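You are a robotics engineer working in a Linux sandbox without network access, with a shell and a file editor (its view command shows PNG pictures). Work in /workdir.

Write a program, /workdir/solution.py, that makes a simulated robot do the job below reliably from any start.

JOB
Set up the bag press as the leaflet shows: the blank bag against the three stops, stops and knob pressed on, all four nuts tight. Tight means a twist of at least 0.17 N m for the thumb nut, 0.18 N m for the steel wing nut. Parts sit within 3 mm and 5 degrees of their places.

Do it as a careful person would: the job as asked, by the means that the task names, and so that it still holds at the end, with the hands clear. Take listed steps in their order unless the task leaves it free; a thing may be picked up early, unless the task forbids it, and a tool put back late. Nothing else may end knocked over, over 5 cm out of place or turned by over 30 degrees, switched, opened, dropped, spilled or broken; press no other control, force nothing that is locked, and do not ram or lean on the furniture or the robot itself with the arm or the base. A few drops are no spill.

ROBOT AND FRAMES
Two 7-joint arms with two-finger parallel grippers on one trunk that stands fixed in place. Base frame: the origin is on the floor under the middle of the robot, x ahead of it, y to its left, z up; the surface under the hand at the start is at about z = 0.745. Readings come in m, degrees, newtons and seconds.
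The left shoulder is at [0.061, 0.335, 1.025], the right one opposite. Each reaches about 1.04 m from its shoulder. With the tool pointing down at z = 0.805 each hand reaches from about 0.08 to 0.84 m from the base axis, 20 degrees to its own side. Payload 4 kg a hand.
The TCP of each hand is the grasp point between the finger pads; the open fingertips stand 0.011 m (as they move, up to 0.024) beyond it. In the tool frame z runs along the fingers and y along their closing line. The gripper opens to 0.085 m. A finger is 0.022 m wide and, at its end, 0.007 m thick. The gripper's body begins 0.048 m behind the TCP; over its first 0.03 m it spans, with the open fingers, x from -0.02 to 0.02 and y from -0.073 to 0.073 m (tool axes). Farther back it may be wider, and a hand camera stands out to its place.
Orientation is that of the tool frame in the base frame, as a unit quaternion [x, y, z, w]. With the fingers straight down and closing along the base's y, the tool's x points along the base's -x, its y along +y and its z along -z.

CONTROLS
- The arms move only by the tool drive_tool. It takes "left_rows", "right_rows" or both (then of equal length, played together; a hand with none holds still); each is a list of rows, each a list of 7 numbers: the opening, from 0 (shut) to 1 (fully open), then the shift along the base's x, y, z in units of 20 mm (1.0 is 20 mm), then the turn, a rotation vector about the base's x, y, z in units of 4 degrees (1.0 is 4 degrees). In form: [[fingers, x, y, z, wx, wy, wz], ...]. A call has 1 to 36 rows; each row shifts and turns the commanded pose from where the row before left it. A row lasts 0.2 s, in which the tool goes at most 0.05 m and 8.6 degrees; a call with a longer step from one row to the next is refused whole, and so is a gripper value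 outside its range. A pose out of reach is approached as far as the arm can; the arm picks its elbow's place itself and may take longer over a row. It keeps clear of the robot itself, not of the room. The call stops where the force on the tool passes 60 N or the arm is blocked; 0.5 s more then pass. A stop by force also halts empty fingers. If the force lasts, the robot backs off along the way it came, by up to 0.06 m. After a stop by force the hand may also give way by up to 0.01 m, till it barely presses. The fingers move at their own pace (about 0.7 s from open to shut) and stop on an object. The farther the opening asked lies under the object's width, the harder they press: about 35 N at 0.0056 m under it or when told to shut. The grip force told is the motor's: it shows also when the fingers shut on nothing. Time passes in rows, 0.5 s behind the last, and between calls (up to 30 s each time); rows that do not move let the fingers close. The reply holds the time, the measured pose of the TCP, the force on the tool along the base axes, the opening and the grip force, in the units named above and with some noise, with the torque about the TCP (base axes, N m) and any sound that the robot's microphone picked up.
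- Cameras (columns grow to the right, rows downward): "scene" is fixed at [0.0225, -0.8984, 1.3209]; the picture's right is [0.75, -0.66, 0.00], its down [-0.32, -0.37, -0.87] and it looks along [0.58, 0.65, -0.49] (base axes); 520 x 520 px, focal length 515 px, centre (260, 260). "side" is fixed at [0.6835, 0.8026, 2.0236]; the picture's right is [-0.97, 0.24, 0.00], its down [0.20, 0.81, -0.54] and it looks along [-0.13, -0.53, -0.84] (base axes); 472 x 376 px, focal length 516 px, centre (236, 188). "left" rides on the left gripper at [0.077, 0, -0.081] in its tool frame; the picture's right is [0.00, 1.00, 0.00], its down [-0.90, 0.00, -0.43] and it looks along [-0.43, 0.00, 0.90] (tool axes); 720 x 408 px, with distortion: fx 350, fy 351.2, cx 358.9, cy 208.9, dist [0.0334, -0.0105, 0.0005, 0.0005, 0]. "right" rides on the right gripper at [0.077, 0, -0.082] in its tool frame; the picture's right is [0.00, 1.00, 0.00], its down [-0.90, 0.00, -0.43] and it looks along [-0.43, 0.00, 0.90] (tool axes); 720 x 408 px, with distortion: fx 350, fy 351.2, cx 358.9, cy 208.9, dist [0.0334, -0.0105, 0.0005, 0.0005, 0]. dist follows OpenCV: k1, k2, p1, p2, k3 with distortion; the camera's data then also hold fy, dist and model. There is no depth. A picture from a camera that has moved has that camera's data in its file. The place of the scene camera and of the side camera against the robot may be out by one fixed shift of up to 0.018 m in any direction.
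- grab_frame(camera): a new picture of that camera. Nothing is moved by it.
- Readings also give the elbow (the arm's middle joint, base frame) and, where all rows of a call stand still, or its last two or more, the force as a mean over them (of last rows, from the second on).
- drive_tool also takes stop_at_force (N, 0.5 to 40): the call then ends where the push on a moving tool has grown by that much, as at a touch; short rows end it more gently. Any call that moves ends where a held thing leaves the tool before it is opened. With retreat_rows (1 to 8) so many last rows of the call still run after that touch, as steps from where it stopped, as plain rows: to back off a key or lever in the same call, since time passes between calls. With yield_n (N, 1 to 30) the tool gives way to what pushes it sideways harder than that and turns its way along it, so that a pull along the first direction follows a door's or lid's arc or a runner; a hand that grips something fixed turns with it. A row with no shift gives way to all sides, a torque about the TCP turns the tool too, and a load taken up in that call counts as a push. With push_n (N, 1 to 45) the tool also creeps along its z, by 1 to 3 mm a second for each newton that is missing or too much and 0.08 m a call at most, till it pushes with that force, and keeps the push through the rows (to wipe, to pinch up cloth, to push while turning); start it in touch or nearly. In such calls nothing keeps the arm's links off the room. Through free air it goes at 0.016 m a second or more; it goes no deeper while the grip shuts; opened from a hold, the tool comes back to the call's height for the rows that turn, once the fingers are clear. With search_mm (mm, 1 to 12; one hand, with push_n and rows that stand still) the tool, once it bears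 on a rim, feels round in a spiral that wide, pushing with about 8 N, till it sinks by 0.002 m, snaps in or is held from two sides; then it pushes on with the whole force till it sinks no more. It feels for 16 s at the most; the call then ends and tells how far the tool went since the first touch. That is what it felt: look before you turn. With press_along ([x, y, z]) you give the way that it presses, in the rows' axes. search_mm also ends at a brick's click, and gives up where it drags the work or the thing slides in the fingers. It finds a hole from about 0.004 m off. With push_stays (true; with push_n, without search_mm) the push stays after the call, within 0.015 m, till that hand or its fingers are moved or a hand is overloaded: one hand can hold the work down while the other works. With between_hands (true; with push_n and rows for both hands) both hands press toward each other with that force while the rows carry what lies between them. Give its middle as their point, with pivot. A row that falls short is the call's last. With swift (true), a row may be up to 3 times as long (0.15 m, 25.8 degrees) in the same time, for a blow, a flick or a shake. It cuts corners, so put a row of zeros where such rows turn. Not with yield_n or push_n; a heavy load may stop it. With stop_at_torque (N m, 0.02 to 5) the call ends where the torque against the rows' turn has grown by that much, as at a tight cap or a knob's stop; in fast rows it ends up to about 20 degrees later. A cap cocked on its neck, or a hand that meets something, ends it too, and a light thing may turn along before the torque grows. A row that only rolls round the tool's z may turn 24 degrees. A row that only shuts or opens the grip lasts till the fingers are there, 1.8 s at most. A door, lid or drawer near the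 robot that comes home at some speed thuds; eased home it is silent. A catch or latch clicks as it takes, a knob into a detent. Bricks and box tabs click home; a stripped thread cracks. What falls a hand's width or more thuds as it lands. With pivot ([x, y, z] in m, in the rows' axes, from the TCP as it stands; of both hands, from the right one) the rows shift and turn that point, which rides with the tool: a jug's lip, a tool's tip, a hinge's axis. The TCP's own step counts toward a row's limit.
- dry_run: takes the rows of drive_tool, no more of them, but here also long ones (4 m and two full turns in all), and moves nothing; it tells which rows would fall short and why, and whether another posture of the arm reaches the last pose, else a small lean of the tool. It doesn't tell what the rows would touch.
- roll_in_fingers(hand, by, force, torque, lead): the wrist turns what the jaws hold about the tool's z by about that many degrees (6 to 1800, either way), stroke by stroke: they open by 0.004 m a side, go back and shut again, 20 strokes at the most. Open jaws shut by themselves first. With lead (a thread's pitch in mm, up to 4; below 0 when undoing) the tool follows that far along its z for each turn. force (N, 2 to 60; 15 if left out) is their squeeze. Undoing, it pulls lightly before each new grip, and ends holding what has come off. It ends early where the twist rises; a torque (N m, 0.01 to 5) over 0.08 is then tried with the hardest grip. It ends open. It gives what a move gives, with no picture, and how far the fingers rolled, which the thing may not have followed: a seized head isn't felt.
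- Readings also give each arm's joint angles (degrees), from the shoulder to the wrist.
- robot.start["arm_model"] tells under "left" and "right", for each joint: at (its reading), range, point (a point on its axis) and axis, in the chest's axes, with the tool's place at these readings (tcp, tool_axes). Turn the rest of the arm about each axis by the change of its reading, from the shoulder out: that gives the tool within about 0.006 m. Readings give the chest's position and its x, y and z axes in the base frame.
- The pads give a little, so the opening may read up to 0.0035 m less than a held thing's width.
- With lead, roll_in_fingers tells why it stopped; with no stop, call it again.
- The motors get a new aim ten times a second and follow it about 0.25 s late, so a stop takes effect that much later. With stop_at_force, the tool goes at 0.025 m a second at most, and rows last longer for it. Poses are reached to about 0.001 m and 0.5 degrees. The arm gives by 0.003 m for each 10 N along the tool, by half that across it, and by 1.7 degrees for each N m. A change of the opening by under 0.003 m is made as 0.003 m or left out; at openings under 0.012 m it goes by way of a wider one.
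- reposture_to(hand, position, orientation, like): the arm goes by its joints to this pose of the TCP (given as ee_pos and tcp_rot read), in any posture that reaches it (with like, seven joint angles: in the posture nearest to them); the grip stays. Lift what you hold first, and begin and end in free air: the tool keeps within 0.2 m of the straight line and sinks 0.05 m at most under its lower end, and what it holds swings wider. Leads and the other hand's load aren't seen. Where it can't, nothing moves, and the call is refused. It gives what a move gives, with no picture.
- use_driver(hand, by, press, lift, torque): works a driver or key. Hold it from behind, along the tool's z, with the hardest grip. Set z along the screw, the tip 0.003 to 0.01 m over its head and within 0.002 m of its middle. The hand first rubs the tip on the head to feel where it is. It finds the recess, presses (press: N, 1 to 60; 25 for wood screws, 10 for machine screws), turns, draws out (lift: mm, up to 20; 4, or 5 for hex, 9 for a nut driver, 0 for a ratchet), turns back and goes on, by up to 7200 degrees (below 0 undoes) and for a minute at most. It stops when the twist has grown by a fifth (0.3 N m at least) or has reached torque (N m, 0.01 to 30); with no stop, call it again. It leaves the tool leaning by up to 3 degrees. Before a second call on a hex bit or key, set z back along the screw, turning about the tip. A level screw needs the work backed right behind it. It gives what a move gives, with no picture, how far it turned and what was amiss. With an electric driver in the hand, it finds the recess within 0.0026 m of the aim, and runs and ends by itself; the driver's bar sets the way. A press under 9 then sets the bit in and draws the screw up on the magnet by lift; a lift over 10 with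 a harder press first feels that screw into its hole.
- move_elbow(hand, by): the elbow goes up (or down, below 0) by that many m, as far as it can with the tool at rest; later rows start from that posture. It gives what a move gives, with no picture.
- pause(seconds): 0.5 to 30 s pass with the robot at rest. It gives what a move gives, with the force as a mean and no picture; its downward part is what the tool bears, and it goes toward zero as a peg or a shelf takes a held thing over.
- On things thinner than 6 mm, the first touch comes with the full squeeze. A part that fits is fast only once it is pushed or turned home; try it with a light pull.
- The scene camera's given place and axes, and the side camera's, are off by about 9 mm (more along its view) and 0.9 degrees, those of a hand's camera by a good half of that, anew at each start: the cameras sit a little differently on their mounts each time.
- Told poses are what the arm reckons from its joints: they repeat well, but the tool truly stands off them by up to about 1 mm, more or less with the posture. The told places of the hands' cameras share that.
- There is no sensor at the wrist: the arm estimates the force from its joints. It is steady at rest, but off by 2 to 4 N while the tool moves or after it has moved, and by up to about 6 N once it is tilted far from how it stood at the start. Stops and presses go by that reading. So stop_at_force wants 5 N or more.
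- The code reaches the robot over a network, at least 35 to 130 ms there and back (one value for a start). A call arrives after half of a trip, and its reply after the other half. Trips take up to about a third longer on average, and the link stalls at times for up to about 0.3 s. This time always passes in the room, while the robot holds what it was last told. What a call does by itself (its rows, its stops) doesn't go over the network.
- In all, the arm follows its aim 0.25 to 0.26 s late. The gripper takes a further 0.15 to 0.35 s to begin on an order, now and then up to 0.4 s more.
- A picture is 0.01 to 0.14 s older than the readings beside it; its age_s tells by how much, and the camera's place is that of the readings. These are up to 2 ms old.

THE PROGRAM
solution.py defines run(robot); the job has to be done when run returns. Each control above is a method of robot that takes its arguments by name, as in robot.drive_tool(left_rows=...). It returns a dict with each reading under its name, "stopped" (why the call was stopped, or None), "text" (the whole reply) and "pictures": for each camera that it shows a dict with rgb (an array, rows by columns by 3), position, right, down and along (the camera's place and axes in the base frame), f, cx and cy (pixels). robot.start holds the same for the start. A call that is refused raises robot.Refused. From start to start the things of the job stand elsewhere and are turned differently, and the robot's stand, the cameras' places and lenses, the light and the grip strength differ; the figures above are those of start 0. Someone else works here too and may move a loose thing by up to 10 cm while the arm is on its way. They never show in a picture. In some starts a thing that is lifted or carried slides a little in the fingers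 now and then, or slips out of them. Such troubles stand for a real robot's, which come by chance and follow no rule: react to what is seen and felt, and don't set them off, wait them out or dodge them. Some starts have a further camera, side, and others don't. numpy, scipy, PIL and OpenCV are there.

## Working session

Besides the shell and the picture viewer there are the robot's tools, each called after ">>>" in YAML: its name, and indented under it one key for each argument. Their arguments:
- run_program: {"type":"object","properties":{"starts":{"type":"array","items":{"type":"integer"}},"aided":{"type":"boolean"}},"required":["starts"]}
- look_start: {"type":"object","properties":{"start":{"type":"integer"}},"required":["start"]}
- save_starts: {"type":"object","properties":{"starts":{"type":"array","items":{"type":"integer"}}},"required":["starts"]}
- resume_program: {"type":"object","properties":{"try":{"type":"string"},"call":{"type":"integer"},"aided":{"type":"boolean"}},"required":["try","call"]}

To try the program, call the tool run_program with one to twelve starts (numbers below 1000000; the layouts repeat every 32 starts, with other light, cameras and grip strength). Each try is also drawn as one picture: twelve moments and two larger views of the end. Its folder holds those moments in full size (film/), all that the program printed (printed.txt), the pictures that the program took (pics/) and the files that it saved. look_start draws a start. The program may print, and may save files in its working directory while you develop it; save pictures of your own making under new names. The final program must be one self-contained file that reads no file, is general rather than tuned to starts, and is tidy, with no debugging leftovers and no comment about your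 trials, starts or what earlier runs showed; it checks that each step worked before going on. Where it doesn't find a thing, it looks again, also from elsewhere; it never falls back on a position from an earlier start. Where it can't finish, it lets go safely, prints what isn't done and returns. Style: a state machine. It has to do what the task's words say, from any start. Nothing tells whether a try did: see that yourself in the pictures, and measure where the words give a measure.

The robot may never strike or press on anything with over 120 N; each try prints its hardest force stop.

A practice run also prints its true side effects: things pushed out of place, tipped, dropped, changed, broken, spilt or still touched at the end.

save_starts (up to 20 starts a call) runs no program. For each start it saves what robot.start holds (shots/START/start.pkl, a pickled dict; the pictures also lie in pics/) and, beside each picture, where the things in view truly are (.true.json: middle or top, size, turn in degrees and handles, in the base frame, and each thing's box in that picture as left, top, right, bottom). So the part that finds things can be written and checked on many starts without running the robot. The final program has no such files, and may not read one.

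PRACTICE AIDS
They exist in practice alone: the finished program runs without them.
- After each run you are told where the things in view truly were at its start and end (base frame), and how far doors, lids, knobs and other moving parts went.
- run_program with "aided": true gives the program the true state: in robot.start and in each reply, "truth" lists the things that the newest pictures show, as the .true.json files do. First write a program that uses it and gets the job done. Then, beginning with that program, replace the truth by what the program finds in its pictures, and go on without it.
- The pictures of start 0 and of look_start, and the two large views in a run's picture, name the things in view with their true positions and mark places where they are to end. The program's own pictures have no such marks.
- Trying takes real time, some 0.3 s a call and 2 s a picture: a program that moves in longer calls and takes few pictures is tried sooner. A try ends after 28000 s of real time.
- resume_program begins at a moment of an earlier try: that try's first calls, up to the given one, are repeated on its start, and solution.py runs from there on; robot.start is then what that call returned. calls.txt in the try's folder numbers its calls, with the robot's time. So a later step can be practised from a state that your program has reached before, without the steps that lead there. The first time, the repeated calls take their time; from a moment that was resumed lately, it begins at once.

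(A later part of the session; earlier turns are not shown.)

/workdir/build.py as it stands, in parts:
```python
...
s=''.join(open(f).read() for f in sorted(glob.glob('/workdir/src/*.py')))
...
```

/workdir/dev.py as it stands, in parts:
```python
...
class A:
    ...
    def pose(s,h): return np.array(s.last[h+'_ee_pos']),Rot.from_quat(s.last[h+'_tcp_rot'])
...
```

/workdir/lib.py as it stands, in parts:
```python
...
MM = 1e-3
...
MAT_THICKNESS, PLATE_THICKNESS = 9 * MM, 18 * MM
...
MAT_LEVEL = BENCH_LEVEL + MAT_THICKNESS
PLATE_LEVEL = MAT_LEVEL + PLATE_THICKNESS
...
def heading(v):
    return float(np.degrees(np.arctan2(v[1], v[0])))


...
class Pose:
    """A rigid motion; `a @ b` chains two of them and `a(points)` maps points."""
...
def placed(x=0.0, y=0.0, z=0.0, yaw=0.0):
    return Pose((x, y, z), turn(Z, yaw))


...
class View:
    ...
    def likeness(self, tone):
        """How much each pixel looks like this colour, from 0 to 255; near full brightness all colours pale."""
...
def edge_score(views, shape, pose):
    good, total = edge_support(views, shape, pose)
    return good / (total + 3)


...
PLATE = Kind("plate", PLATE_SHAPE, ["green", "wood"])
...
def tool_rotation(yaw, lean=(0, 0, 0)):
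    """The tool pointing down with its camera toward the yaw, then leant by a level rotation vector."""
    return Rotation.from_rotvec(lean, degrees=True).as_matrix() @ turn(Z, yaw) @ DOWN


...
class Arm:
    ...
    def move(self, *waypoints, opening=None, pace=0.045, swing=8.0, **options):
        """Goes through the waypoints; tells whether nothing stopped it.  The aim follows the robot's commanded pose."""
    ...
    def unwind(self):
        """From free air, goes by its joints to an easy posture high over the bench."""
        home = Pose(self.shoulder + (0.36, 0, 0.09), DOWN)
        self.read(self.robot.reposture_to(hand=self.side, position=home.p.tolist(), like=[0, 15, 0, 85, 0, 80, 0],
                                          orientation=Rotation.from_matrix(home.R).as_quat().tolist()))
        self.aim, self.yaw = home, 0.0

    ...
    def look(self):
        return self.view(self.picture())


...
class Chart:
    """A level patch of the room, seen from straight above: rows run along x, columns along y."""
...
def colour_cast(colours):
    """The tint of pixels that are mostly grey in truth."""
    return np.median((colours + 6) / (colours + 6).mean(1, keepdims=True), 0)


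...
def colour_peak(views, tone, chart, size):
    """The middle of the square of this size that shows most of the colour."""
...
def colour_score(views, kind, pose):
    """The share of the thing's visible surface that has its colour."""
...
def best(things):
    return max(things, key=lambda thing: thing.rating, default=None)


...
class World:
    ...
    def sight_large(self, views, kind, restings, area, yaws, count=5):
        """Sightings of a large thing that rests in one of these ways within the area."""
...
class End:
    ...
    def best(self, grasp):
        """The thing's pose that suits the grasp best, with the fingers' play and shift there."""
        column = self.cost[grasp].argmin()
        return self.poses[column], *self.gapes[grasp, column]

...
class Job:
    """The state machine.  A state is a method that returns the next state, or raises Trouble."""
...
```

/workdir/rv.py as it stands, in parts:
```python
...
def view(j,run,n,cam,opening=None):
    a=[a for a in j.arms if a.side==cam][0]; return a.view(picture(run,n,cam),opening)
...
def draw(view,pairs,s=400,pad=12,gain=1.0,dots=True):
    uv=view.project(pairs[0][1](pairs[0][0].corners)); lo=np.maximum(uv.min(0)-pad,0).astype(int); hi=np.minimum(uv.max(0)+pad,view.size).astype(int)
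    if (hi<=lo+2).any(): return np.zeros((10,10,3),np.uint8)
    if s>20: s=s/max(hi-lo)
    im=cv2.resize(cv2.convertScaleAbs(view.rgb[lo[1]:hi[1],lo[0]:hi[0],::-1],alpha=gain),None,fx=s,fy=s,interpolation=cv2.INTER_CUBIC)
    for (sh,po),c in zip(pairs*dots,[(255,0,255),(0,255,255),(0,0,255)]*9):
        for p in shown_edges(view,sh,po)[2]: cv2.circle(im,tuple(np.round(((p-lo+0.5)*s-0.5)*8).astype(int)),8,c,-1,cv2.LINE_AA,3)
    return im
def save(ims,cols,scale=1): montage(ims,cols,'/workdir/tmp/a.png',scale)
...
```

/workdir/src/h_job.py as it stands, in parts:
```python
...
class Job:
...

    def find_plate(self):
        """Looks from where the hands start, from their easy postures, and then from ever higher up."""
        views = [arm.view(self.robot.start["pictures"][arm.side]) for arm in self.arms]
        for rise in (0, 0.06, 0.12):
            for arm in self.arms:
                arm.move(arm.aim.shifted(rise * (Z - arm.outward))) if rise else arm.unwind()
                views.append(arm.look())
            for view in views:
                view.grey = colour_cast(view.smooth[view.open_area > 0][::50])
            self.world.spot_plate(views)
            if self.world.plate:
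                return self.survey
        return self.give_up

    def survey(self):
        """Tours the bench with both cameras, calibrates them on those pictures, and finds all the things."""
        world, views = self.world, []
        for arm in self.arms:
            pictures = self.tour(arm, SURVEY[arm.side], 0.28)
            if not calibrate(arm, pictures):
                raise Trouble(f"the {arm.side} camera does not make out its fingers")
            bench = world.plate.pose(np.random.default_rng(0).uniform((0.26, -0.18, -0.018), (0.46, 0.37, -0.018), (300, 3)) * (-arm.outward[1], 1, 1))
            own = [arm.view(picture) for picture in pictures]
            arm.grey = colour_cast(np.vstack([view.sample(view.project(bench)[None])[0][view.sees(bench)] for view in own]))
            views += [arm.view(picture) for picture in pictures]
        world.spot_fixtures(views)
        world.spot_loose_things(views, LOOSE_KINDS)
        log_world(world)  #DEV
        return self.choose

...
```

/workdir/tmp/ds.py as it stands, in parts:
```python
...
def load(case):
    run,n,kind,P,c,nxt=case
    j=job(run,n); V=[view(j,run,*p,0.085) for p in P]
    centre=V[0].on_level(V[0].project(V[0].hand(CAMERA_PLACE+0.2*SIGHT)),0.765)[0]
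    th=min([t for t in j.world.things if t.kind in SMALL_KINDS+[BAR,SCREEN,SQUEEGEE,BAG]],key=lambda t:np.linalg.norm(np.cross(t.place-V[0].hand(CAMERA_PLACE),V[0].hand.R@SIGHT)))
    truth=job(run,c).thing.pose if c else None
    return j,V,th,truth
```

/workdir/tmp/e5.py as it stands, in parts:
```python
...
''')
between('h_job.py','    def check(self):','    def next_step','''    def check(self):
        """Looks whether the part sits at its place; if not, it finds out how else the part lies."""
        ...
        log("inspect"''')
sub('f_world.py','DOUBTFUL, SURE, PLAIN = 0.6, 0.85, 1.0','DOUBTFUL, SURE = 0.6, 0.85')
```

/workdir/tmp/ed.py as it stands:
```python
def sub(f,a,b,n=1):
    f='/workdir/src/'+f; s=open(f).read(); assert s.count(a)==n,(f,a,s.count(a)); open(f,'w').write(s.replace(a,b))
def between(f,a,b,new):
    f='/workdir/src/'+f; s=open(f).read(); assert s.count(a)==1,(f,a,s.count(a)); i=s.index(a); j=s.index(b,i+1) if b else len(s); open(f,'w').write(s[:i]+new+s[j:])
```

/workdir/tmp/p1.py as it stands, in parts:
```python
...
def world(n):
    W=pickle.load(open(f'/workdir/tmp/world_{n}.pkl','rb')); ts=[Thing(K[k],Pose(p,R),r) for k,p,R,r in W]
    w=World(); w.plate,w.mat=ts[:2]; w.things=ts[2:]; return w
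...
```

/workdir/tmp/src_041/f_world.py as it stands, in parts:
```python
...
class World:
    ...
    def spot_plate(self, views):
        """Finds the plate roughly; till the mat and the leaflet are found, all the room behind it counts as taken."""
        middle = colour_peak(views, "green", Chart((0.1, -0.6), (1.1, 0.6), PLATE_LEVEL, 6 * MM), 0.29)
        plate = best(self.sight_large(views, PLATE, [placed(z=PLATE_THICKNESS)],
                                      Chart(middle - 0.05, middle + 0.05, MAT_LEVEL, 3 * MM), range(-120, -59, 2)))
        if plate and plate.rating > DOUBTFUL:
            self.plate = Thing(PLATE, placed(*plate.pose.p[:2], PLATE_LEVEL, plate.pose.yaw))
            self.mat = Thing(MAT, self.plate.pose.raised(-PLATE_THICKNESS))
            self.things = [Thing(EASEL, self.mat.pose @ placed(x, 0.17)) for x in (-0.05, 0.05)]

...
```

```bash
cd /workdir && cat src/e_find.py src/d_calib.py
```

```text
# ---------------------------------------------------------------- finding large things by their outlines

def edge_field(views, chart):
    """The slope field over the chart, averaged over the views."""
    total, count = np.zeros(chart.shape, np.complex64), np.zeros(chart.shape, np.float32)
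    fine = Chart(chart.low, chart.high, chart.z, chart.cell / 2)
    for view in views:
        pixels, covered = fine.pixels(view)
        field = slope_field(view.sample(pixels), covered)
        real, imaginary, weight = (cv2.GaussianBlur(a.astype(np.float32), (0, 0), 1)[::2, ::2] for a in (field.real, field.imag, covered))
        total += real + 1j * imaginary
        count += weight
    return total / (count + 0.3)


def outline_candidates(views, shape, resting, height, area, yaws, count):
    """Poses within the area at which the shape's edges at this height coincide with edges in the pictures."""
    points, tangents = resting(shape.points), shape.tangents @ resting.R.T
    rim = (np.abs(points[:, 2] - height) < 2.5 * MM) & (np.abs(tangents[:, 2]) < 0.2) & ~shape.smooth
    points, tangents = (a[rim, 0] + 1j * a[rim, 1] for a in (points, tangents))
    lengthwise = (tangents ** 2 * np.mean(tangents ** 2).conj()).real >= 0
    weights = np.where(lengthwise, lengthwise.sum(), (~lengthwise).sum()) ** -0.8
    border = int(np.abs(points).max() / area.cell) + 2
    chart = Chart(area.low - border * area.cell, area.high + border * area.cell, area.z + height, area.cell)
    size = [fft.next_fast_len(n) for n in chart.shape]
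    spectrum = fft.fft2(edge_field(views, chart), size)
    best, best_yaw = np.zeros(area.shape, np.float32), np.zeros(area.shape)
    for yaw in yaws:
        spin = np.exp(1j * np.radians(yaw))
        cells = points * spin / chart.cell
        template = np.zeros(size, np.complex64)
        np.add.at(template, (np.round(cells.real).astype(int), np.round(cells.imag).astype(int)), weights * (tangents * spin) ** 2)
        match = fft.ifft2(spectrum * fft.fft2(template).conj()).real[border:border + area.shape[0], border:border + area.shape[1]]
        best_yaw[match > best] = yaw
        best = np.maximum(best, match)
    return [placed(*area.grid[row, column], best_yaw[row, column]) @ resting for row, column in peaks(best, 3, 0)[:count]]


def level_shifts(reach, step):
    steps = np.linspace(-reach, reach, 2 * round(reach / step) + 1)
    return np.stack(np.meshgrid(steps, steps, 0), -1).reshape(-1, 3)


def slid_onto_edges(views, shapes, pose, reach):
    """The pose, slid level to where the shapes' edges are best borne out; parallel edges mislead a plain fit."""
    shifts = level_shifts(reach, max(0.6 * MM, reach / 22))
    merit = -0.04 * np.linalg.norm(shifts, axis=1) / reach
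    for shape in shapes:
        good, total = 0.0, 10.0
        for view in views:
            index, points, _, normals = shown_edges(view, shape, pose)
            for few in (slice(first, first + 100) for first in range(0, len(index), 100)):
                slopes = view.sample(view.project(points[few] + shifts[:, None]), view.slopes()) @ (1, 1j)
                good += np.maximum(-(slopes * (normals[few] @ (-1j, 1)) ** 2).real, 0) @ shape.weights[index[few]]
            total += shape.weights[index].sum()
        merit += good / total
    return pose.shifted(shifts[merit.argmax()])


def centred_on_pins(views, pins, pose):
    """The pose, slid onto these pins, and how well they show: by their tops if those shine, else by their outlines."""
    shifts, shines = level_shifts(2.4 * MM, 0.15 * MM), []
    for view, piece in itertools.product(views, pins.pieces):
        rim = piece[piece[:, 2] == piece[:, 2].max()]
        if view.sees(pose(rim)).all():
            rings = [pose(rim + by * unit(rim - rim.mean(0))) + shifts[:, None] for by in (-0.3 * MM, 0.8 * MM)]
            inner, outer = (np.log(view.sample(view.project(ring)).mean(2) + 20) for ring in rings)
            shines.append(np.tanh((inner - outer) / 0.25).mean(1))
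    shine = np.mean(shines or [[0]], 0)
    if shine.max() > 0.7:
        return pose.shifted(shifts[shine.argmax()]), shine.max()
    fits = [fit(views, pins, pose.shifted(shift), (1, 1, 0.02, 0.01, 0.01, 0.01), (2, 2)) for shift in level_shifts(1.5 * MM, 1.5 * MM)]
    return max(((pose, edge_score(views, pins, pose)) for pose in fits), key=lambda pair: pair[1])


def colour_peak(views, tone, chart, size):
    """The middle of the square of this size that shows most of the colour."""
    total, count = np.zeros(chart.shape, np.float32), np.full(chart.shape, 1e-3, np.float32)
    for view in views:
        pixels, covered = chart.pixels(view)
        total += view.sample(pixels, view.likeness(tone)) * covered
        count += covered
    share = cv2.blur(total / count, (round(size / chart.cell),) * 2, borderType=cv2.BORDER_CONSTANT)
    return chart.grid[np.unravel_index(share.argmax(), share.shape)]


def peaks(image, apart, least):
    """(row, column) of the local maxima, the highest first."""
    found = np.argwhere((image == cv2.dilate(image, np.ones((2 * apart + 1,) * 2, np.uint8))) & (image > least))
    return found[np.argsort(-image[tuple(found.T)])]


# ---------------------------------------------------------------- rating a supposed thing

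def facing(view, shape, pose, points, normals):
    """Which of the shape's surface points the view shows well."""
    eye = pose.inv(view.pose.p)
    shown = (unit(eye - points) * normals).sum(1) > 0.3
    shown[shown] = view.sees(pose(points[shown])) & ~shape.hides(points[shown], eye)
    return shown


def colour_score(views, kind, pose):
    """The share of the thing's visible surface that has its colour."""
    likeness = [np.zeros(1)]
    for view in views:
        for tone, points, normals in kind.spots:
            shown = facing(view, kind.shape, pose, points, normals)
            if shown.any():
                likeness.append(view.sample(view.project(pose(points[shown]))[None], view.likeness(tone))[0])
    return np.concatenate(likeness).mean() / 255


def hole_score(views, shape, pose):
    """From 1 where the holes that should show do so, to -1 where they don't."""
    votes = []
    for view in views:
        for centre, normal, radius in shape.marks:
            if facing(view, shape, pose, centre[None], normal[None])[0]:
                u = unit(np.cross(normal, (0.6, 0.7, 0.4)))
                ring = np.array([turn(normal, a) @ u for a in range(0, 360, 45)]) * radius
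                inner, outer = view.sample(view.project(pose(centre + [0.45 * ring, 1.55 * ring]))).sum(2) + 30
                votes.append(2 * ramp(np.median(outer) / inner.mean(), 1.05, 1.35) - 1)
    return sum(votes) / (len(votes) + 1)


def sighting(views, kind, pose):
    """A supposed thing, rated by how well the pictures bear it out: about 1 where it truly is."""
    good, total = edge_support(views, kind.shape, pose)
    thing = Thing(kind, pose, good / (total + 3) + 0.4 * colour_score(views, kind, pose) + 0.15 * hole_score(views, kind.shape, pose))
    thing.evidence = good
    return thing


# ---------------------------------------------------------------- finding small things by their colour

def colour_patches(views, chart, tones):
    """Places where a patch of a small part's colour, size and crispness shows: (strength, tone, place)."""
    blur = lambda image, size: cv2.GaussianBlur(image, (0, 0), size / chart.cell)
    total, count = np.zeros((len(tones) + 1,) + chart.shape, np.float32), np.full(chart.shape, 1e-3, np.float32)
    for view in views:
        pixels, covered = chart.pixels(view)
        slope = slope_field(view.sample(pixels), covered)
        crispness = blur(np.abs(slope), 9 * MM) - np.hypot(blur(slope.real, 9 * MM), blur(slope.imag, 9 * MM))
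        weight = blur(covered.astype(np.float32), 5 * MM) ** 4 * covered * (0.25 / np.linalg.norm(chart.grid - view.pose.p, axis=2)) ** 4
        total += np.array([crispness] + [view.sample(pixels, view.likeness(tone)) / np.float32(255) for tone in tones]) * weight
        count += weight
    crispness, *likenesses = total / count
    found = []
    for tone, likeness in zip(tones, likenesses):
        strength = (blur(likeness, 7 * MM) - blur(likeness, 25 * MM)) * ramp(crispness, 0.05, 0.25)
        found += [(strength[row, column], tone, chart.grid[row, column])
                  for row, column in peaks(strength, round(0.012 / chart.cell), 0.07)]
    return found


def nearest_views(views, place, count):
    """The nearest few views that show the place and its surroundings."""
    around = place + box(-15, 15, -15, 15, 0, 10) * MM
    showing = ([view for view in views if view.sees(around).mean() > 0.8]
               or [view for view in views if view.sees((around + place) / 2).mean() > 0.6])
    return sorted(showing, key=lambda view: np.linalg.norm(view.pose.p - place))[:count]


def clearest_views(views, shape, pose, count):
    """The few views that show most of the shape from nearest."""
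    points = pose(shape.points[::max(1, len(shape.points) // 60)])
    shares = np.array([view.sees(points).mean() for view in views])
    merits = shares / [np.linalg.norm(view.pose.p - pose(shape.centre)) for view in views]
    return [views[i] for i in np.argsort(-merits)[:count] if shares[i] > 0.15]


def silhouette_guesses(views, kind, place, restings):
    """For each way of resting, the turns and places at which the thing best covers its colour in the first view."""
    view = views[0]
    middle = view.project(place)
    half = int(view.focal[0] * (kind.shape.radius + 4 * MM) / ((place - view.pose.p) @ view.pose.R[:, 2]) * 1.2)
    roam = max(8, half // 2)
    origin = np.round(middle).astype(int) - half
    likeness = (view.likeness(kind.tone) / np.float32(255) - 0.4) * view.open_area
    likeness = cv2.getRectSubPix(likeness, (2 * (half + roam) + 1,) * 2, tuple(origin + half + 0.0))
    guesses = []
    for resting in restings:
        period = 360 // sum(angle_between(same.R @ resting.R[2], resting.R[2]) < 1 for same in kind.same)
        tries = []
        for yaw in range(0, period, 15):
            pose = placed(*place[:2], 0, yaw) @ resting
            mask = view.silhouette(kind.shape, pose, origin, 2 * half + 1)
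            _, cover, _, corner = cv2.minMaxLoc(cv2.matchTemplate(likeness, mask, cv2.TM_CCORR))
            centre = pose(kind.shape.centre)
            moved = view.on_level(view.project(centre) + corner - roam, centre[2])[0]
            tries.append((cover, pose.shifted(moved - centre)))
        covers = np.array([cover for cover, _ in tries])
        local = np.flatnonzero((covers >= np.roll(covers, 1)) & (covers >= np.roll(covers, -1)))
        guesses += [tries[i] for i in sorted(local, key=lambda i: -covers[i])[:4]]
    return sorted(guesses, key=lambda guess: -guess[0])


# ---------------------------------------------------------------- calibrating a hand camera

class Chart:
    """A level patch of the room, seen from straight above: rows run along x, columns along y."""

    def __init__(self, low, high, z, cell):
        self.low, self.high, self.z, self.cell = np.array(low[:2], float), np.array(high[:2], float), z, cell
        self.shape = tuple(np.ceil((self.high - self.low) / cell).astype(int))

    def points(self, cells):
        """From (column, row) to the room."""
        cells = np.asarray(cells, float)
        return np.concatenate([self.low + cells[..., ::-1] * self.cell, np.full(cells.shape[:-1] + (1,), self.z)], -1)

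    def grid(self):
        return self.points(np.stack(np.meshgrid(np.arange(self.shape[1]), np.arange(self.shape[0])), -1))

    def pixels(self, view):
        """Each cell's place in the picture, and whether the picture shows it."""
        coarse = view.project(self.points(np.stack(np.meshgrid(*(np.arange(0, n + 8, 8) for n in self.shape[::-1])), -1)))
        columns, rows = np.meshgrid(*(np.arange(n, dtype=np.float32) / 8 for n in self.shape[::-1]))
        pixels = cv2.remap(coarse.astype(np.float32), columns, rows, cv2.INTER_LINEAR)
        return pixels, (view.sample(pixels, view.open_area) > 0) & view.within(pixels)

    def draw(self, view):
        pixels, covered = self.pixels(view)
        return view.sample(pixels, view.rgb), covered


def colour_cast(colours):
    """The tint of pixels that are mostly grey in truth."""
    return np.median((colours + 6) / (colours + 6).mean(1, keepdims=True), 0)


def mount_by_pads(arm, pictures, shifts):
    """The camera's mount as the open finger pads tell it; they alone stay sharp in the mean picture."""
    mean = dict(pictures[0], rgb=np.mean([p["rgb"] for p in pictures], 0),
                position=np.zeros(3), right=X, down=Y, along=Z)
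    views, shape = [View(mean)], pad_shape(round(arm.opening / MM, 1))
    expected = (arm.told_camera @ arm.mount).inv
    tries = [fit(views, shape, expected.shifted(np.array(shift) * (MM, MM, 1.5 * MM)), (8, 8, 12, 0.01, 0.01, 0.01), (12, 8, 5, 3, 2, 2))
             for shift in itertools.product(shifts, repeat=3)]
    pads = max(tries, key=lambda pose: edge_score(views, shape, pose))
    return arm.told_camera.inv @ pads.inv, edge_score(views, shape, pads)


def feature_tracks(views, level):
    """Spots that show in several pictures: for each sighting its picture, its spot and its pixel."""
    found = []
    for view in views:
        reach = view.on_level([(0, 0), (719, 0), (160, 300), (560, 300)], level)
        chart = Chart(np.maximum(reach.min(0), view.pose.p - 0.35), np.minimum(reach.max(0), view.pose.p + 0.35), level, 0.7 * MM)
        image, covered = chart.draw(view)
        inner = cv2.erode(covered.astype(np.uint8), np.ones((15, 15), np.uint8))
        keys, looks = cv2.SIFT_create(1200, contrastThreshold=0.008).detectAndCompute(cv2.cvtColor(image, cv2.COLOR_RGB2GRAY), inner)
        keep = [i for i, key in enumerate(keys) if 2.5 < key.size < 20]
        found.append((chart.points(np.reshape([keys[i].pt for i in keep], (-1, 2))), looks[keep] if keep else np.zeros((0, 128))))
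    links = []
    starts = np.cumsum([0] + [len(places) for places, _ in found])
    for (i, (places, looks)), (j, (others, other_looks)) in itertools.combinations(enumerate(found), 2):
        if min(len(places), len(others)) > 1:
            unlike = cdist(looks, other_looks) + 1e4 * (cdist(places, others) > 0.02)
            best, second = np.partition(unlike, 1, axis=1)[:, :2].T
            links += [(starts[i] + a, starts[j] + unlike[a].argmin()) for a in np.flatnonzero((best < 170) & (best < 0.7 * second))]
    links = np.reshape(links, (-1, 2)).astype(int)
    graph = sparse.coo_matrix((np.ones(len(links)), links.T), shape=(starts[-1],) * 2)
    spot = connected_components(graph, directed=False)[1]
    picture = np.repeat(np.arange(len(views)), np.diff(starts))
    count = np.bincount(spot)
    distinct = np.bincount(np.unique(np.c_[spot, picture], axis=0)[:, 0])
    keep = ((count > 1) & (count == distinct))[spot]
    places = np.vstack([places for places, _ in found])
    return picture[keep], np.unique(spot[keep], return_inverse=True)[1], places[keep]


def adjust_mount(views, mount, pivot):
    """Bundle adjustment: turns the mount about the pivot (camera's frame) till the pictures agree on level surfaces."""
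    picture, spot, places = feature_tracks(views, MAT_LEVEL)
    if len(spot) < 30:
        return mount
    seen = np.vstack([v.normalised(v.project(places[picture == i])) for i, v in enumerate(views) if (picture == i).any()])
    origins = np.array([(v.told @ mount).p for v in views])[picture]
    rotations = np.array([(v.told @ mount).R for v in views])[picture]
    spots = np.stack([np.bincount(spot, places[:, k]) for k in range(3)], 1) / np.bincount(spot)[:, None]
    first_spot = 3 + 6 * len(views)
    columns = np.c_[np.tile(np.arange(3), (len(spot), 1)), 3 + 6 * picture[:, None] + np.arange(6),
                    first_spot + 3 * spot[:, None] + np.arange(3)]
    heights = first_spot + 2 + 3 * np.arange(len(spots))
    spread = np.r_[[0.007] * 3, np.tile([0.4 * MM] * 3 + [0.0006] * 3, len(views)), np.full(spots.size, 0.02)]

    def misses(u):
        local = np.einsum("nij,ni->nj", rotations, spots[spot] + u[:, 9:] - origins - u[:, 3:6])
        local = Rotation.from_rotvec(-u[:, :3]).apply(Rotation.from_rotvec(-u[:, 6:9]).apply(local) - pivot) + pivot
        return ((local[:, :2] / local[:, 2:] - seen) * views[0].focal).ravel()

    x = np.zeros(len(spread))
    for scale in (10, 6, 4, 2, 1, 0.7, 0.5, 0.5, 0.5):
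        miss = misses(x[columns])
        slopes = np.stack([(misses(x[columns] + 1e-6 * e) - miss) / 1e-6 for e in np.eye(12)], 1)
        J = sparse.csr_matrix((slopes.ravel(), (np.repeat(np.arange(len(miss)), 12), np.repeat(columns, 2, 0).ravel())),
                              (len(miss), len(x)))
        error = np.linalg.norm(miss.reshape(-1, 2), axis=1)
        weight = np.repeat(1 / (1 + (error / scale) ** 2) ** 2, 2) / 0.3 ** 2
        stiffness, strayed = spread ** -2.0, x.copy()
        if scale <= 2:
            above = (spots[:, 2] + x[heights])[:, None] - (BENCH_LEVEL, MAT_LEVEL, PLATE_LEVEL)
            strayed[heights] = above[np.arange(len(above)), np.abs(above).argmin(1)]
            stiffness[heights] += (MM * (1 + (strayed[heights] / (2.5 * MM * scale)) ** 2)) ** -2
        x -= spsolve((J.T @ sparse.diags(weight) @ J + sparse.diags(stiffness)).tocsc(), J.T @ (weight * miss) + stiffness * strayed)
    return mount @ Pose().turned(Rotation.from_rotvec(x[:3]).as_matrix(), pivot)


def calibrate(arm, pictures):
    """Finds where the camera truly sits on the hand; tells whether the pads were made out."""
    for shifts in ((-10, -5, 0, 5, 10), (-3, 0, 3), (-6, -1.5, 1.5, 6)):
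        arm.mount, score = mount_by_pads(arm, pictures, shifts)
        if score > 0.7:
            break
    pivot = (arm.told_camera @ arm.mount).inv(np.zeros(3))
    arm.mount = adjust_mount([arm.view(p) for p in pictures], arm.mount, pivot)
    arm.mount, score = mount_by_pads(arm, pictures, [0])
    return score > 0.4
```

```bash
cd /workdir && cat > tmp/q3.py <<'EOF'
from rv import *
d='/workdir/runs/042_start322/pics/'
ims=[cv2.imread(d+f+'.png') for f in '000_left 000_right 003_left 006_right 008_left 010_right 013_left 015_right'.split()]
save(ims,2,0.75)
EOF
./py tmp/q3.py
```

```text
(no output)
```

View /workdir/tmp/a.png

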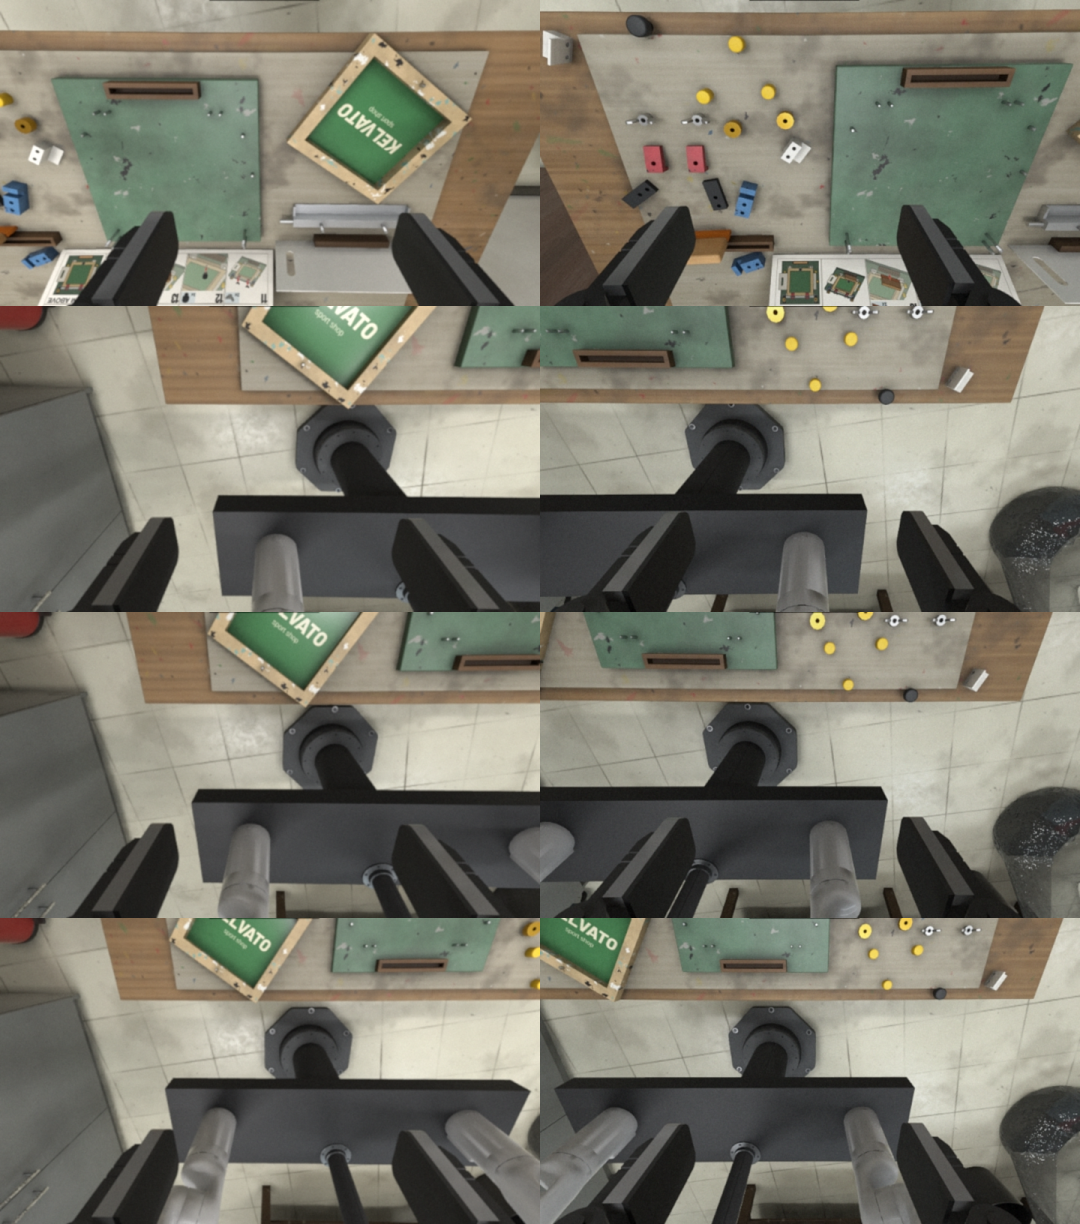

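```bash
cd /workdir && sed -n 1,425p src/a_geom.py | sed -n 1,60p; grep -n "def likeness" -A32 src/a_geom.py; grep -n "TONES" -A16 src/a_geom.py | head -60
```

```text
"""Sets up the bag press as its leaflet shows.

The program is a state machine.  Every state does one thing, checks the outcome
in the hand cameras' pictures or by touch, and names the state that follows.
Lengths are in metres and angles in degrees, unless a name says otherwise.
"""
import copy
import dataclasses
import functools
import itertools
import time

import cv2
import numpy as np
from scipy import fft, sparse
from scipy.sparse.csgraph import connected_components, dijkstra
from scipy.sparse.linalg import spsolve
from scipy.spatial import ConvexHull
from scipy.spatial.distance import cdist
from scipy.spatial.transform import Rotation

MM = 1e-3
X, Y, Z = np.eye(3)
MAT_THICKNESS, PLATE_THICKNESS = 9 * MM, 18 * MM
BENCH_LEVEL = 0.745
MAT_LEVEL = BENCH_LEVEL + MAT_THICKNESS
PLATE_LEVEL = MAT_LEVEL + PLATE_THICKNESS


# ---------------------------------------------------------------- poses

def unit(v):
    return v / np.maximum(np.linalg.norm(v, axis=-1, keepdims=True), 1e-12)


def turn(axis, degrees):
    return Rotation.from_rotvec(np.radians(degrees) * np.asarray(axis, float)).as_matrix()


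def rotation_vector(matrix):
    return Rotation.from_matrix(matrix).as_rotvec(degrees=True)


def wrap(degrees, period=360.0):
    return (degrees + period / 2) % period - period / 2


def heading(v):
    return float(np.degrees(np.arctan2(v[1], v[0])))


def angle_between(a, b):
    return float(np.degrees(np.arccos(np.clip(unit(a) @ unit(b), -1, 1))))


def ramp(value, low, high):
    return np.clip((value - low) / (high - low), 0, 1)


class Pose:
315:    def likeness(self, tone):
316-        """How much each pixel looks like this colour, from 0 to 255; near full brightness all colours pale."""
317-        if len(self.surfaces) not in self.tones:
318-            r, g, b = (self.smooth / self.grey + 6).astype(np.float32).transpose(2, 0, 1)
319-            top, low = np.maximum(np.maximum(r, g), b), np.minimum(np.minimum(r, g), b)
320-            around = (self.surroundings() / self.grey + 6).astype(np.float32)
321-            lift = top / around.max(2)
322-            plain = ramp(low / top, 0.74, 0.86)
323-            paler = ramp(low / top - around.min(2) / around.max(2), 0.08, 0.18)
324-            cooler = ramp(b / r * around[..., 0] / around[..., 2], 1.035, 1.09)
325-            greenness = 2 * around[..., 1] / (around[..., 0] + around[..., 2])
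326-            less_green = ramp(greenness, 1.03, 1.06) * ramp(greenness - 2 * g / (r + b), 0.035, 0.075)
327-            neutral = np.maximum(np.maximum(paler, cooler), less_green)
328-            white = plain * np.maximum(ramp(lift, 1.15, 1.35), neutral * ramp(lift, 0.75, 1))
329-            shade = (r + g + b) / around.sum(2)
330-            black = ramp(low / top, 0.62, 0.76) * np.maximum(ramp(shade, 0.75, 0.55), neutral * ramp(shade - 0.4 * less_green, 1, 0.85))
331-            rg, gb, rb = np.array([r - g, g - b, r - b]) / top * (1 + 0.7 * ramp(top, 220, 255))
332-            tones = dict(
333-                yellow=ramp(np.minimum(rb, gb), 0.3, 0.42),
334-                orange=ramp(rb, 0.58, 0.7) * ramp(rg, 0.2, 0.3) * ramp(gb, 0.1, 0.2),
335-                red=ramp(rg, 0.27, 0.38) * ramp(gb, 0.2, 0.1),
336-                green=ramp(-rg, 0.08, 0.18),
337-                blue=ramp(-rb, 0.16, 0.3) * ramp(-gb, 0.02, 0.1),
338-                wood=ramp(rb, 0.12, 0.24) * ramp(rg, 0.02, 0.08),
339-                steel=np.maximum(np.maximum(white, plain * neutral), 0.5 * black), black=black, white=white, plain=plain)
340-            self.tones[len(self.surfaces)] = {name: (255 * share).astype(np.uint8) for name, share in tones.items()}
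341-        return self.tones[len(self.surfaces)][tone]
342-
343-    def silhouette(self, shape, pose, origin, size):
344-        mask = np.zeros((size, size), np.float32)
345-        for piece in shape.pieces:
346-            pixels = np.round((self.project(pose(piece)) - origin) * 8).astype(np.int32)
347-            cv2.fillConvexPoly(mask, cv2.convexHull(pixels), 1, cv2.LINE_8, 3)
```

>>> save_starts:
  starts: [322]

```text
shots/322: start.pkl, pics/000_scene.true.json, pics/000_right.true.json, pics/000_left.true.json, pics/000_side.true.json
```

```bash
cd /workdir && ls shots | tr '\n' ' '; cat > tmp/q3.py <<'EOF'
from rv import *
import sys
class Rb: pass
def trial(n,dbg=False):
    r=Rb(); r.start=pickle.load(open(f'/workdir/shots/{n}/start.pkl','rb'))
    j=Job(r)
    views=[a.view(r.start['pictures'][a.side]) for a in j.arms]
    for v in views: v.grey=colour_cast(v.smooth[v.open_area>0][::50])
    middle=colour_peak(views,'green',Chart((0.1,-0.6),(1.1,0.6),PLATE_LEVEL,6*MM),0.29)
    found=j.world.sight_large(views,PLATE,[placed(z=PLATE_THICKNESS)],Chart(middle-0.05,middle+0.05,MAT_LEVEL,3*MM),range(-120,-59,2))
    b=best(found)
    print(n,middle,[np.round(v.grey,2) for v in views],b.pose.p,round(b.pose.yaw,1),round(b.rating,2),[round(colour_score([v],PLATE,b.pose),2) for v in views],[round(edge_score([v],PLATE.shape,b.pose),2) for v in views])
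    if dbg: save([draw(v,[(PLATE.shape,b.pose)],600,60) for v in views]+[cv2.cvtColor(v.likeness('green'),cv2.COLOR_GRAY2BGR) for v in views],2)
for n in sys.argv[1:]: trial(n,len(sys.argv)==2)
EOF
./py tmp/q3.py 322
```

```text
0 1 10 11 12 13 14 15 16 17 18 19 2 20 21 22 23 24 25 26 27 28 29 3 30 31 322 4 5 6 7 8 9 322 [ 0.6  -0.08  0.77] [array([1.06, 1.02, 0.91], dtype=float32), array([1.05, 1.02, 0.92], dtype=float32)] [ 0.58 -0.08  0.77] -90.1 0.65 [np.float64(0.65), np.float64(0.81)] [np.float64(0.22), np.float64(0.49)]
```

View /workdir/tmp/a.png

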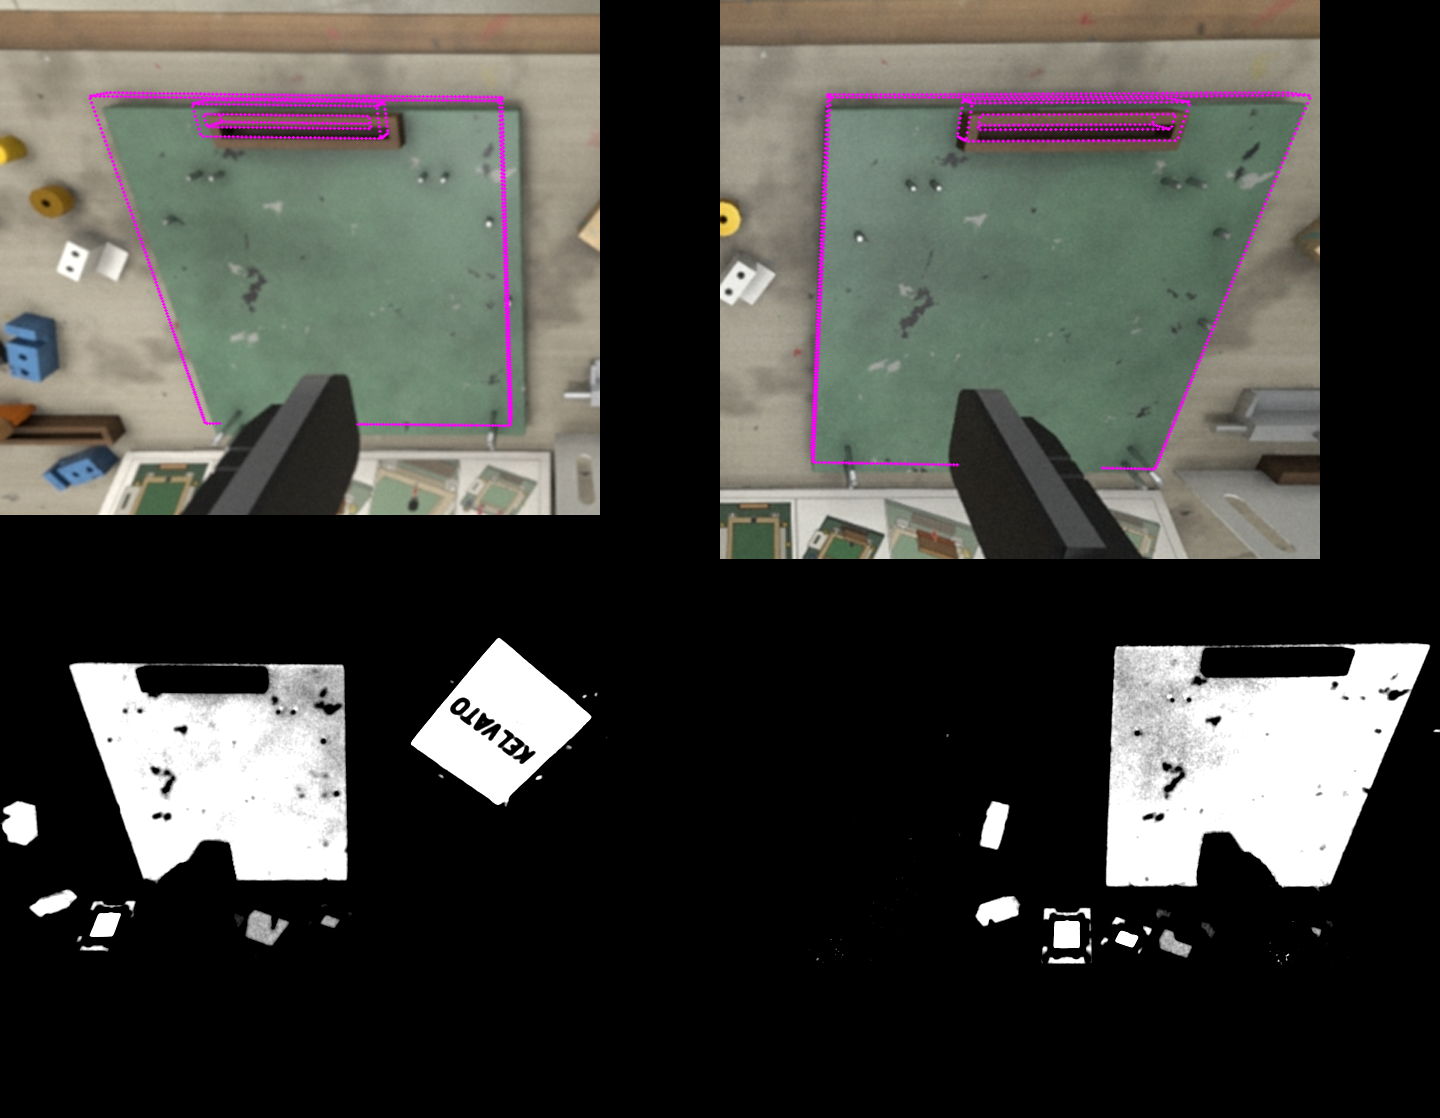

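```bash
cd /workdir && cat > tmp/e1.py <<'EOF'
from ed import *
sub('f_world.py','''        """Finds the plate roughly; till the mat and the leaflet are found, all the room behind it counts as taken."""
        middle = colour_peak(views, "green", Chart((0.1, -0.6), (1.1, 0.6), PLATE_LEVEL, 6 * MM), 0.29)
        plate = best(self.sight_large(views, PLATE, [placed(z=PLATE_THICKNESS)],
                                      Chart(middle - 0.05, middle + 0.05, MAT_LEVEL, 3 * MM), range(-120, -59, 2)))
''','''        """Finds the plate roughly, in each view by itself, as the cameras are not calibrated yet.

        Till the mat and the leaflet are found, all the room behind the plate counts as taken.
        """
        middle = colour_peak(views, "green", Chart((0.1, -0.6), (1.1, 0.6), PLATE_LEVEL, 6 * MM), 0.29)
        area = Chart(middle - 0.05, middle + 0.05, MAT_LEVEL, 3 * MM)
        plate = max((seen for view in views for seen in self.sight_large([view], PLATE, [placed(z=PLATE_THICKNESS)], area, range(-120, -59, 2))),
                    key=lambda seen: seen.evidence, default=None)
''')
between('h_job.py','    def find_plate(self):','    def survey(self):','''    def find_plate(self):
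        """Looks from where the hands start, and then from several places on both sides of the bench's middle."""
        for ahead in (0, 0.44, 0.52, 0.36):
            views = []
            for arm in self.arms:
                if ahead:
                    arm.move(Pose(arm.shoulder + (ahead, 0, 0.09), tool_rotation(heading(arm.outward))))
                else:
                    arm.unwind()
                views.append(arm.look() if ahead else arm.view(self.robot.start["pictures"][arm.side]))
                views[-1].grey = colour_cast(views[-1].smooth[views[-1].open_area > 0][::50])
            self.world.spot_plate(views)
            if self.world.plate:
                return self.survey
        return self.give_up

''')
EOF
cd tmp && python3 e1.py && cd .. && python3 build.py dev && cat > tmp/q3.py <<'EOF'
from rv import *
import sys,time
class Rb: pass
def plate_of(l):
    t=json.load(open(f'/workdir/shots/{l}/pics/000_scene.true.json'))
    return t
CEN={}
for c,ls in {(.445,-.08):(4,27,30),(.495,-.13):(21,),(.495,-.03):(8,31),(.495,.02):(19,),(.495,.07):(20,),(.545,-.13):(22,24),(.545,-.08):(5,13),(.545,-.03):(1,3,6,9,12,29),(.545,.02):(7,10,26),(.595,-.08):(2,18),(.595,-.03):(0,28),(.595,.02):(17,25)}.items():
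    for l in ls: CEN[l]=c
seen=set()
base=pickle.load(open('/workdir/shots/0/start.pkl','rb'))
for d in sorted(glob.glob('/workdir/runs/*_start*')):
    n=int(d.split('start')[-1])
    if n in seen or not os.path.exists(d+'/pics/000_left.png'): continue
    P={}
    for s in('left','right'):
        p=json.load(open(f'{d}/pics/000_{s}.json')); p['rgb']=cv2.imread(f'{d}/pics/000_{s}.png')[:,:,::-1].copy(); P[s]=p
    if abs(P['left']['position'][2]-1.14)>0.06: continue
    seen.add(n)
    r=Rb(); r.start=base; j=Job(r)
    views=[a.view(P[a.side]) for a in j.arms]
    for v in views: v.grey=colour_cast(v.smooth[v.open_area>0][::50])
    middle=colour_peak(views,'green',Chart((0.1,-0.6),(1.1,0.6),PLATE_LEVEL,6*MM),0.29)
    out=[]
    for v in views:
        b=max(j.world.sight_large([v],PLATE,[placed(z=PLATE_THICKNESS)],Chart(middle-0.05,middle+0.05,MAT_LEVEL,3*MM),range(-120,-59,2)),key=lambda s:s.evidence)
        c=CEN.get(n%32) or (.645,round((b.pose.p[1]+.03)/.05)*.05-.03)
        out.append(f'{np.round((b.pose.p[:2]-c)/MM)} y{b.pose.yaw+90:.1f} r{b.rating:.2f} e{b.evidence:.0f}')
    print(n,*out,flush=True)
EOF
./py tmp/q3.py > tmp/o.txt; wc -l tmp/o.txt; python3 - <<'EOF'
import re
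rows=[]
for l in open('/workdir/tmp/o.txt'):
    m=re.findall(r'\[\s*(-?\d+)\.\s+(-?\d+)\.\s*\] y(\S+) r(\S+) e(\d+)',l); a=[tuple(map(float,x)) for x in m]; b=max(a,key=lambda x:x[4]); rows.append((b[3],max(abs(b[0]),abs(b[1])),l.strip()))
for r in sorted(rows)[:8]: print(r)
print()
for r in sorted(rows,key=lambda r:-r[1])[:8]: print(r)
EOF
```

```text
100 tmp/o.txt
(0.31, 110.0, '53 [110.  -3.] y0.4 r0.31 e167 [66.  7.] y0.6 r0.86 e157')
(0.32, 134.0, '21 [134.  -2.] y1.5 r0.32 e195 [59.  5.] y-0.2 r0.87 e166')
(0.38, 124.0, '132 [124.  -0.] y-0.1 r0.38 e175 [137. -12.] y0.5 r0.54 e140')
(0.66, 21.0, '283 [-4. -6.] y0.2 r0.83 e312 [21. -8.] y0.2 r0.66 e327')
(0.68, 25.0, '181 [  6. -25.] y-0.8 r0.68 e362 [25.  3.] y0.3 r0.93 e319')
(0.73, 34.0, '278 [25.  0.] y0.3 r0.82 e232 [34. -8.] y0.4 r0.73 e282')
(0.74, 4.0, '63 [-4. -4.] y-0.1 r0.74 e367 [14. -4.] y-0.6 r0.88 e267')
(0.74, 16.0, '129 [17.  9.] y0.2 r0.73 e308 [16.  1.] y0.0 r0.74 e327')

(0.32, 134.0, '21 [134.  -2.] y1.5 r0.32 e195 [59.  5.] y-0.2 r0.87 e166')
(0.38, 124.0, '132 [124.  -0.] y-0.1 r0.38 e175 [137. -12.] y0.5 r0.54 e140')
(0.31, 110.0, '53 [110.  -3.] y0.4 r0.31 e167 [66.  7.] y0.6 r0.86 e157')
(1.18, 40.0, '286 [117.  -2.] y1.4 r0.59 e156 [40.  6.] y0.2 r1.18 e213')
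(0.73, 34.0, '278 [25.  0.] y0.3 r0.82 e232 [34. -8.] y0.4 r0.73 e282')
(0.85, 33.0, '260 [33. -8.] y-0.3 r0.85 e313 [38.  3.] y0.2 r0.74 e277')
(0.84, 31.0, '292 [32. -4.] y-0.3 r1.01 e170 [31.  4.] y-0.1 r0.84 e306')
(0.85, 29.0, '100 [29. -2.] y-0.6 r0.85 e236 [30. -9.] y0.1 r0.86 e146')
```

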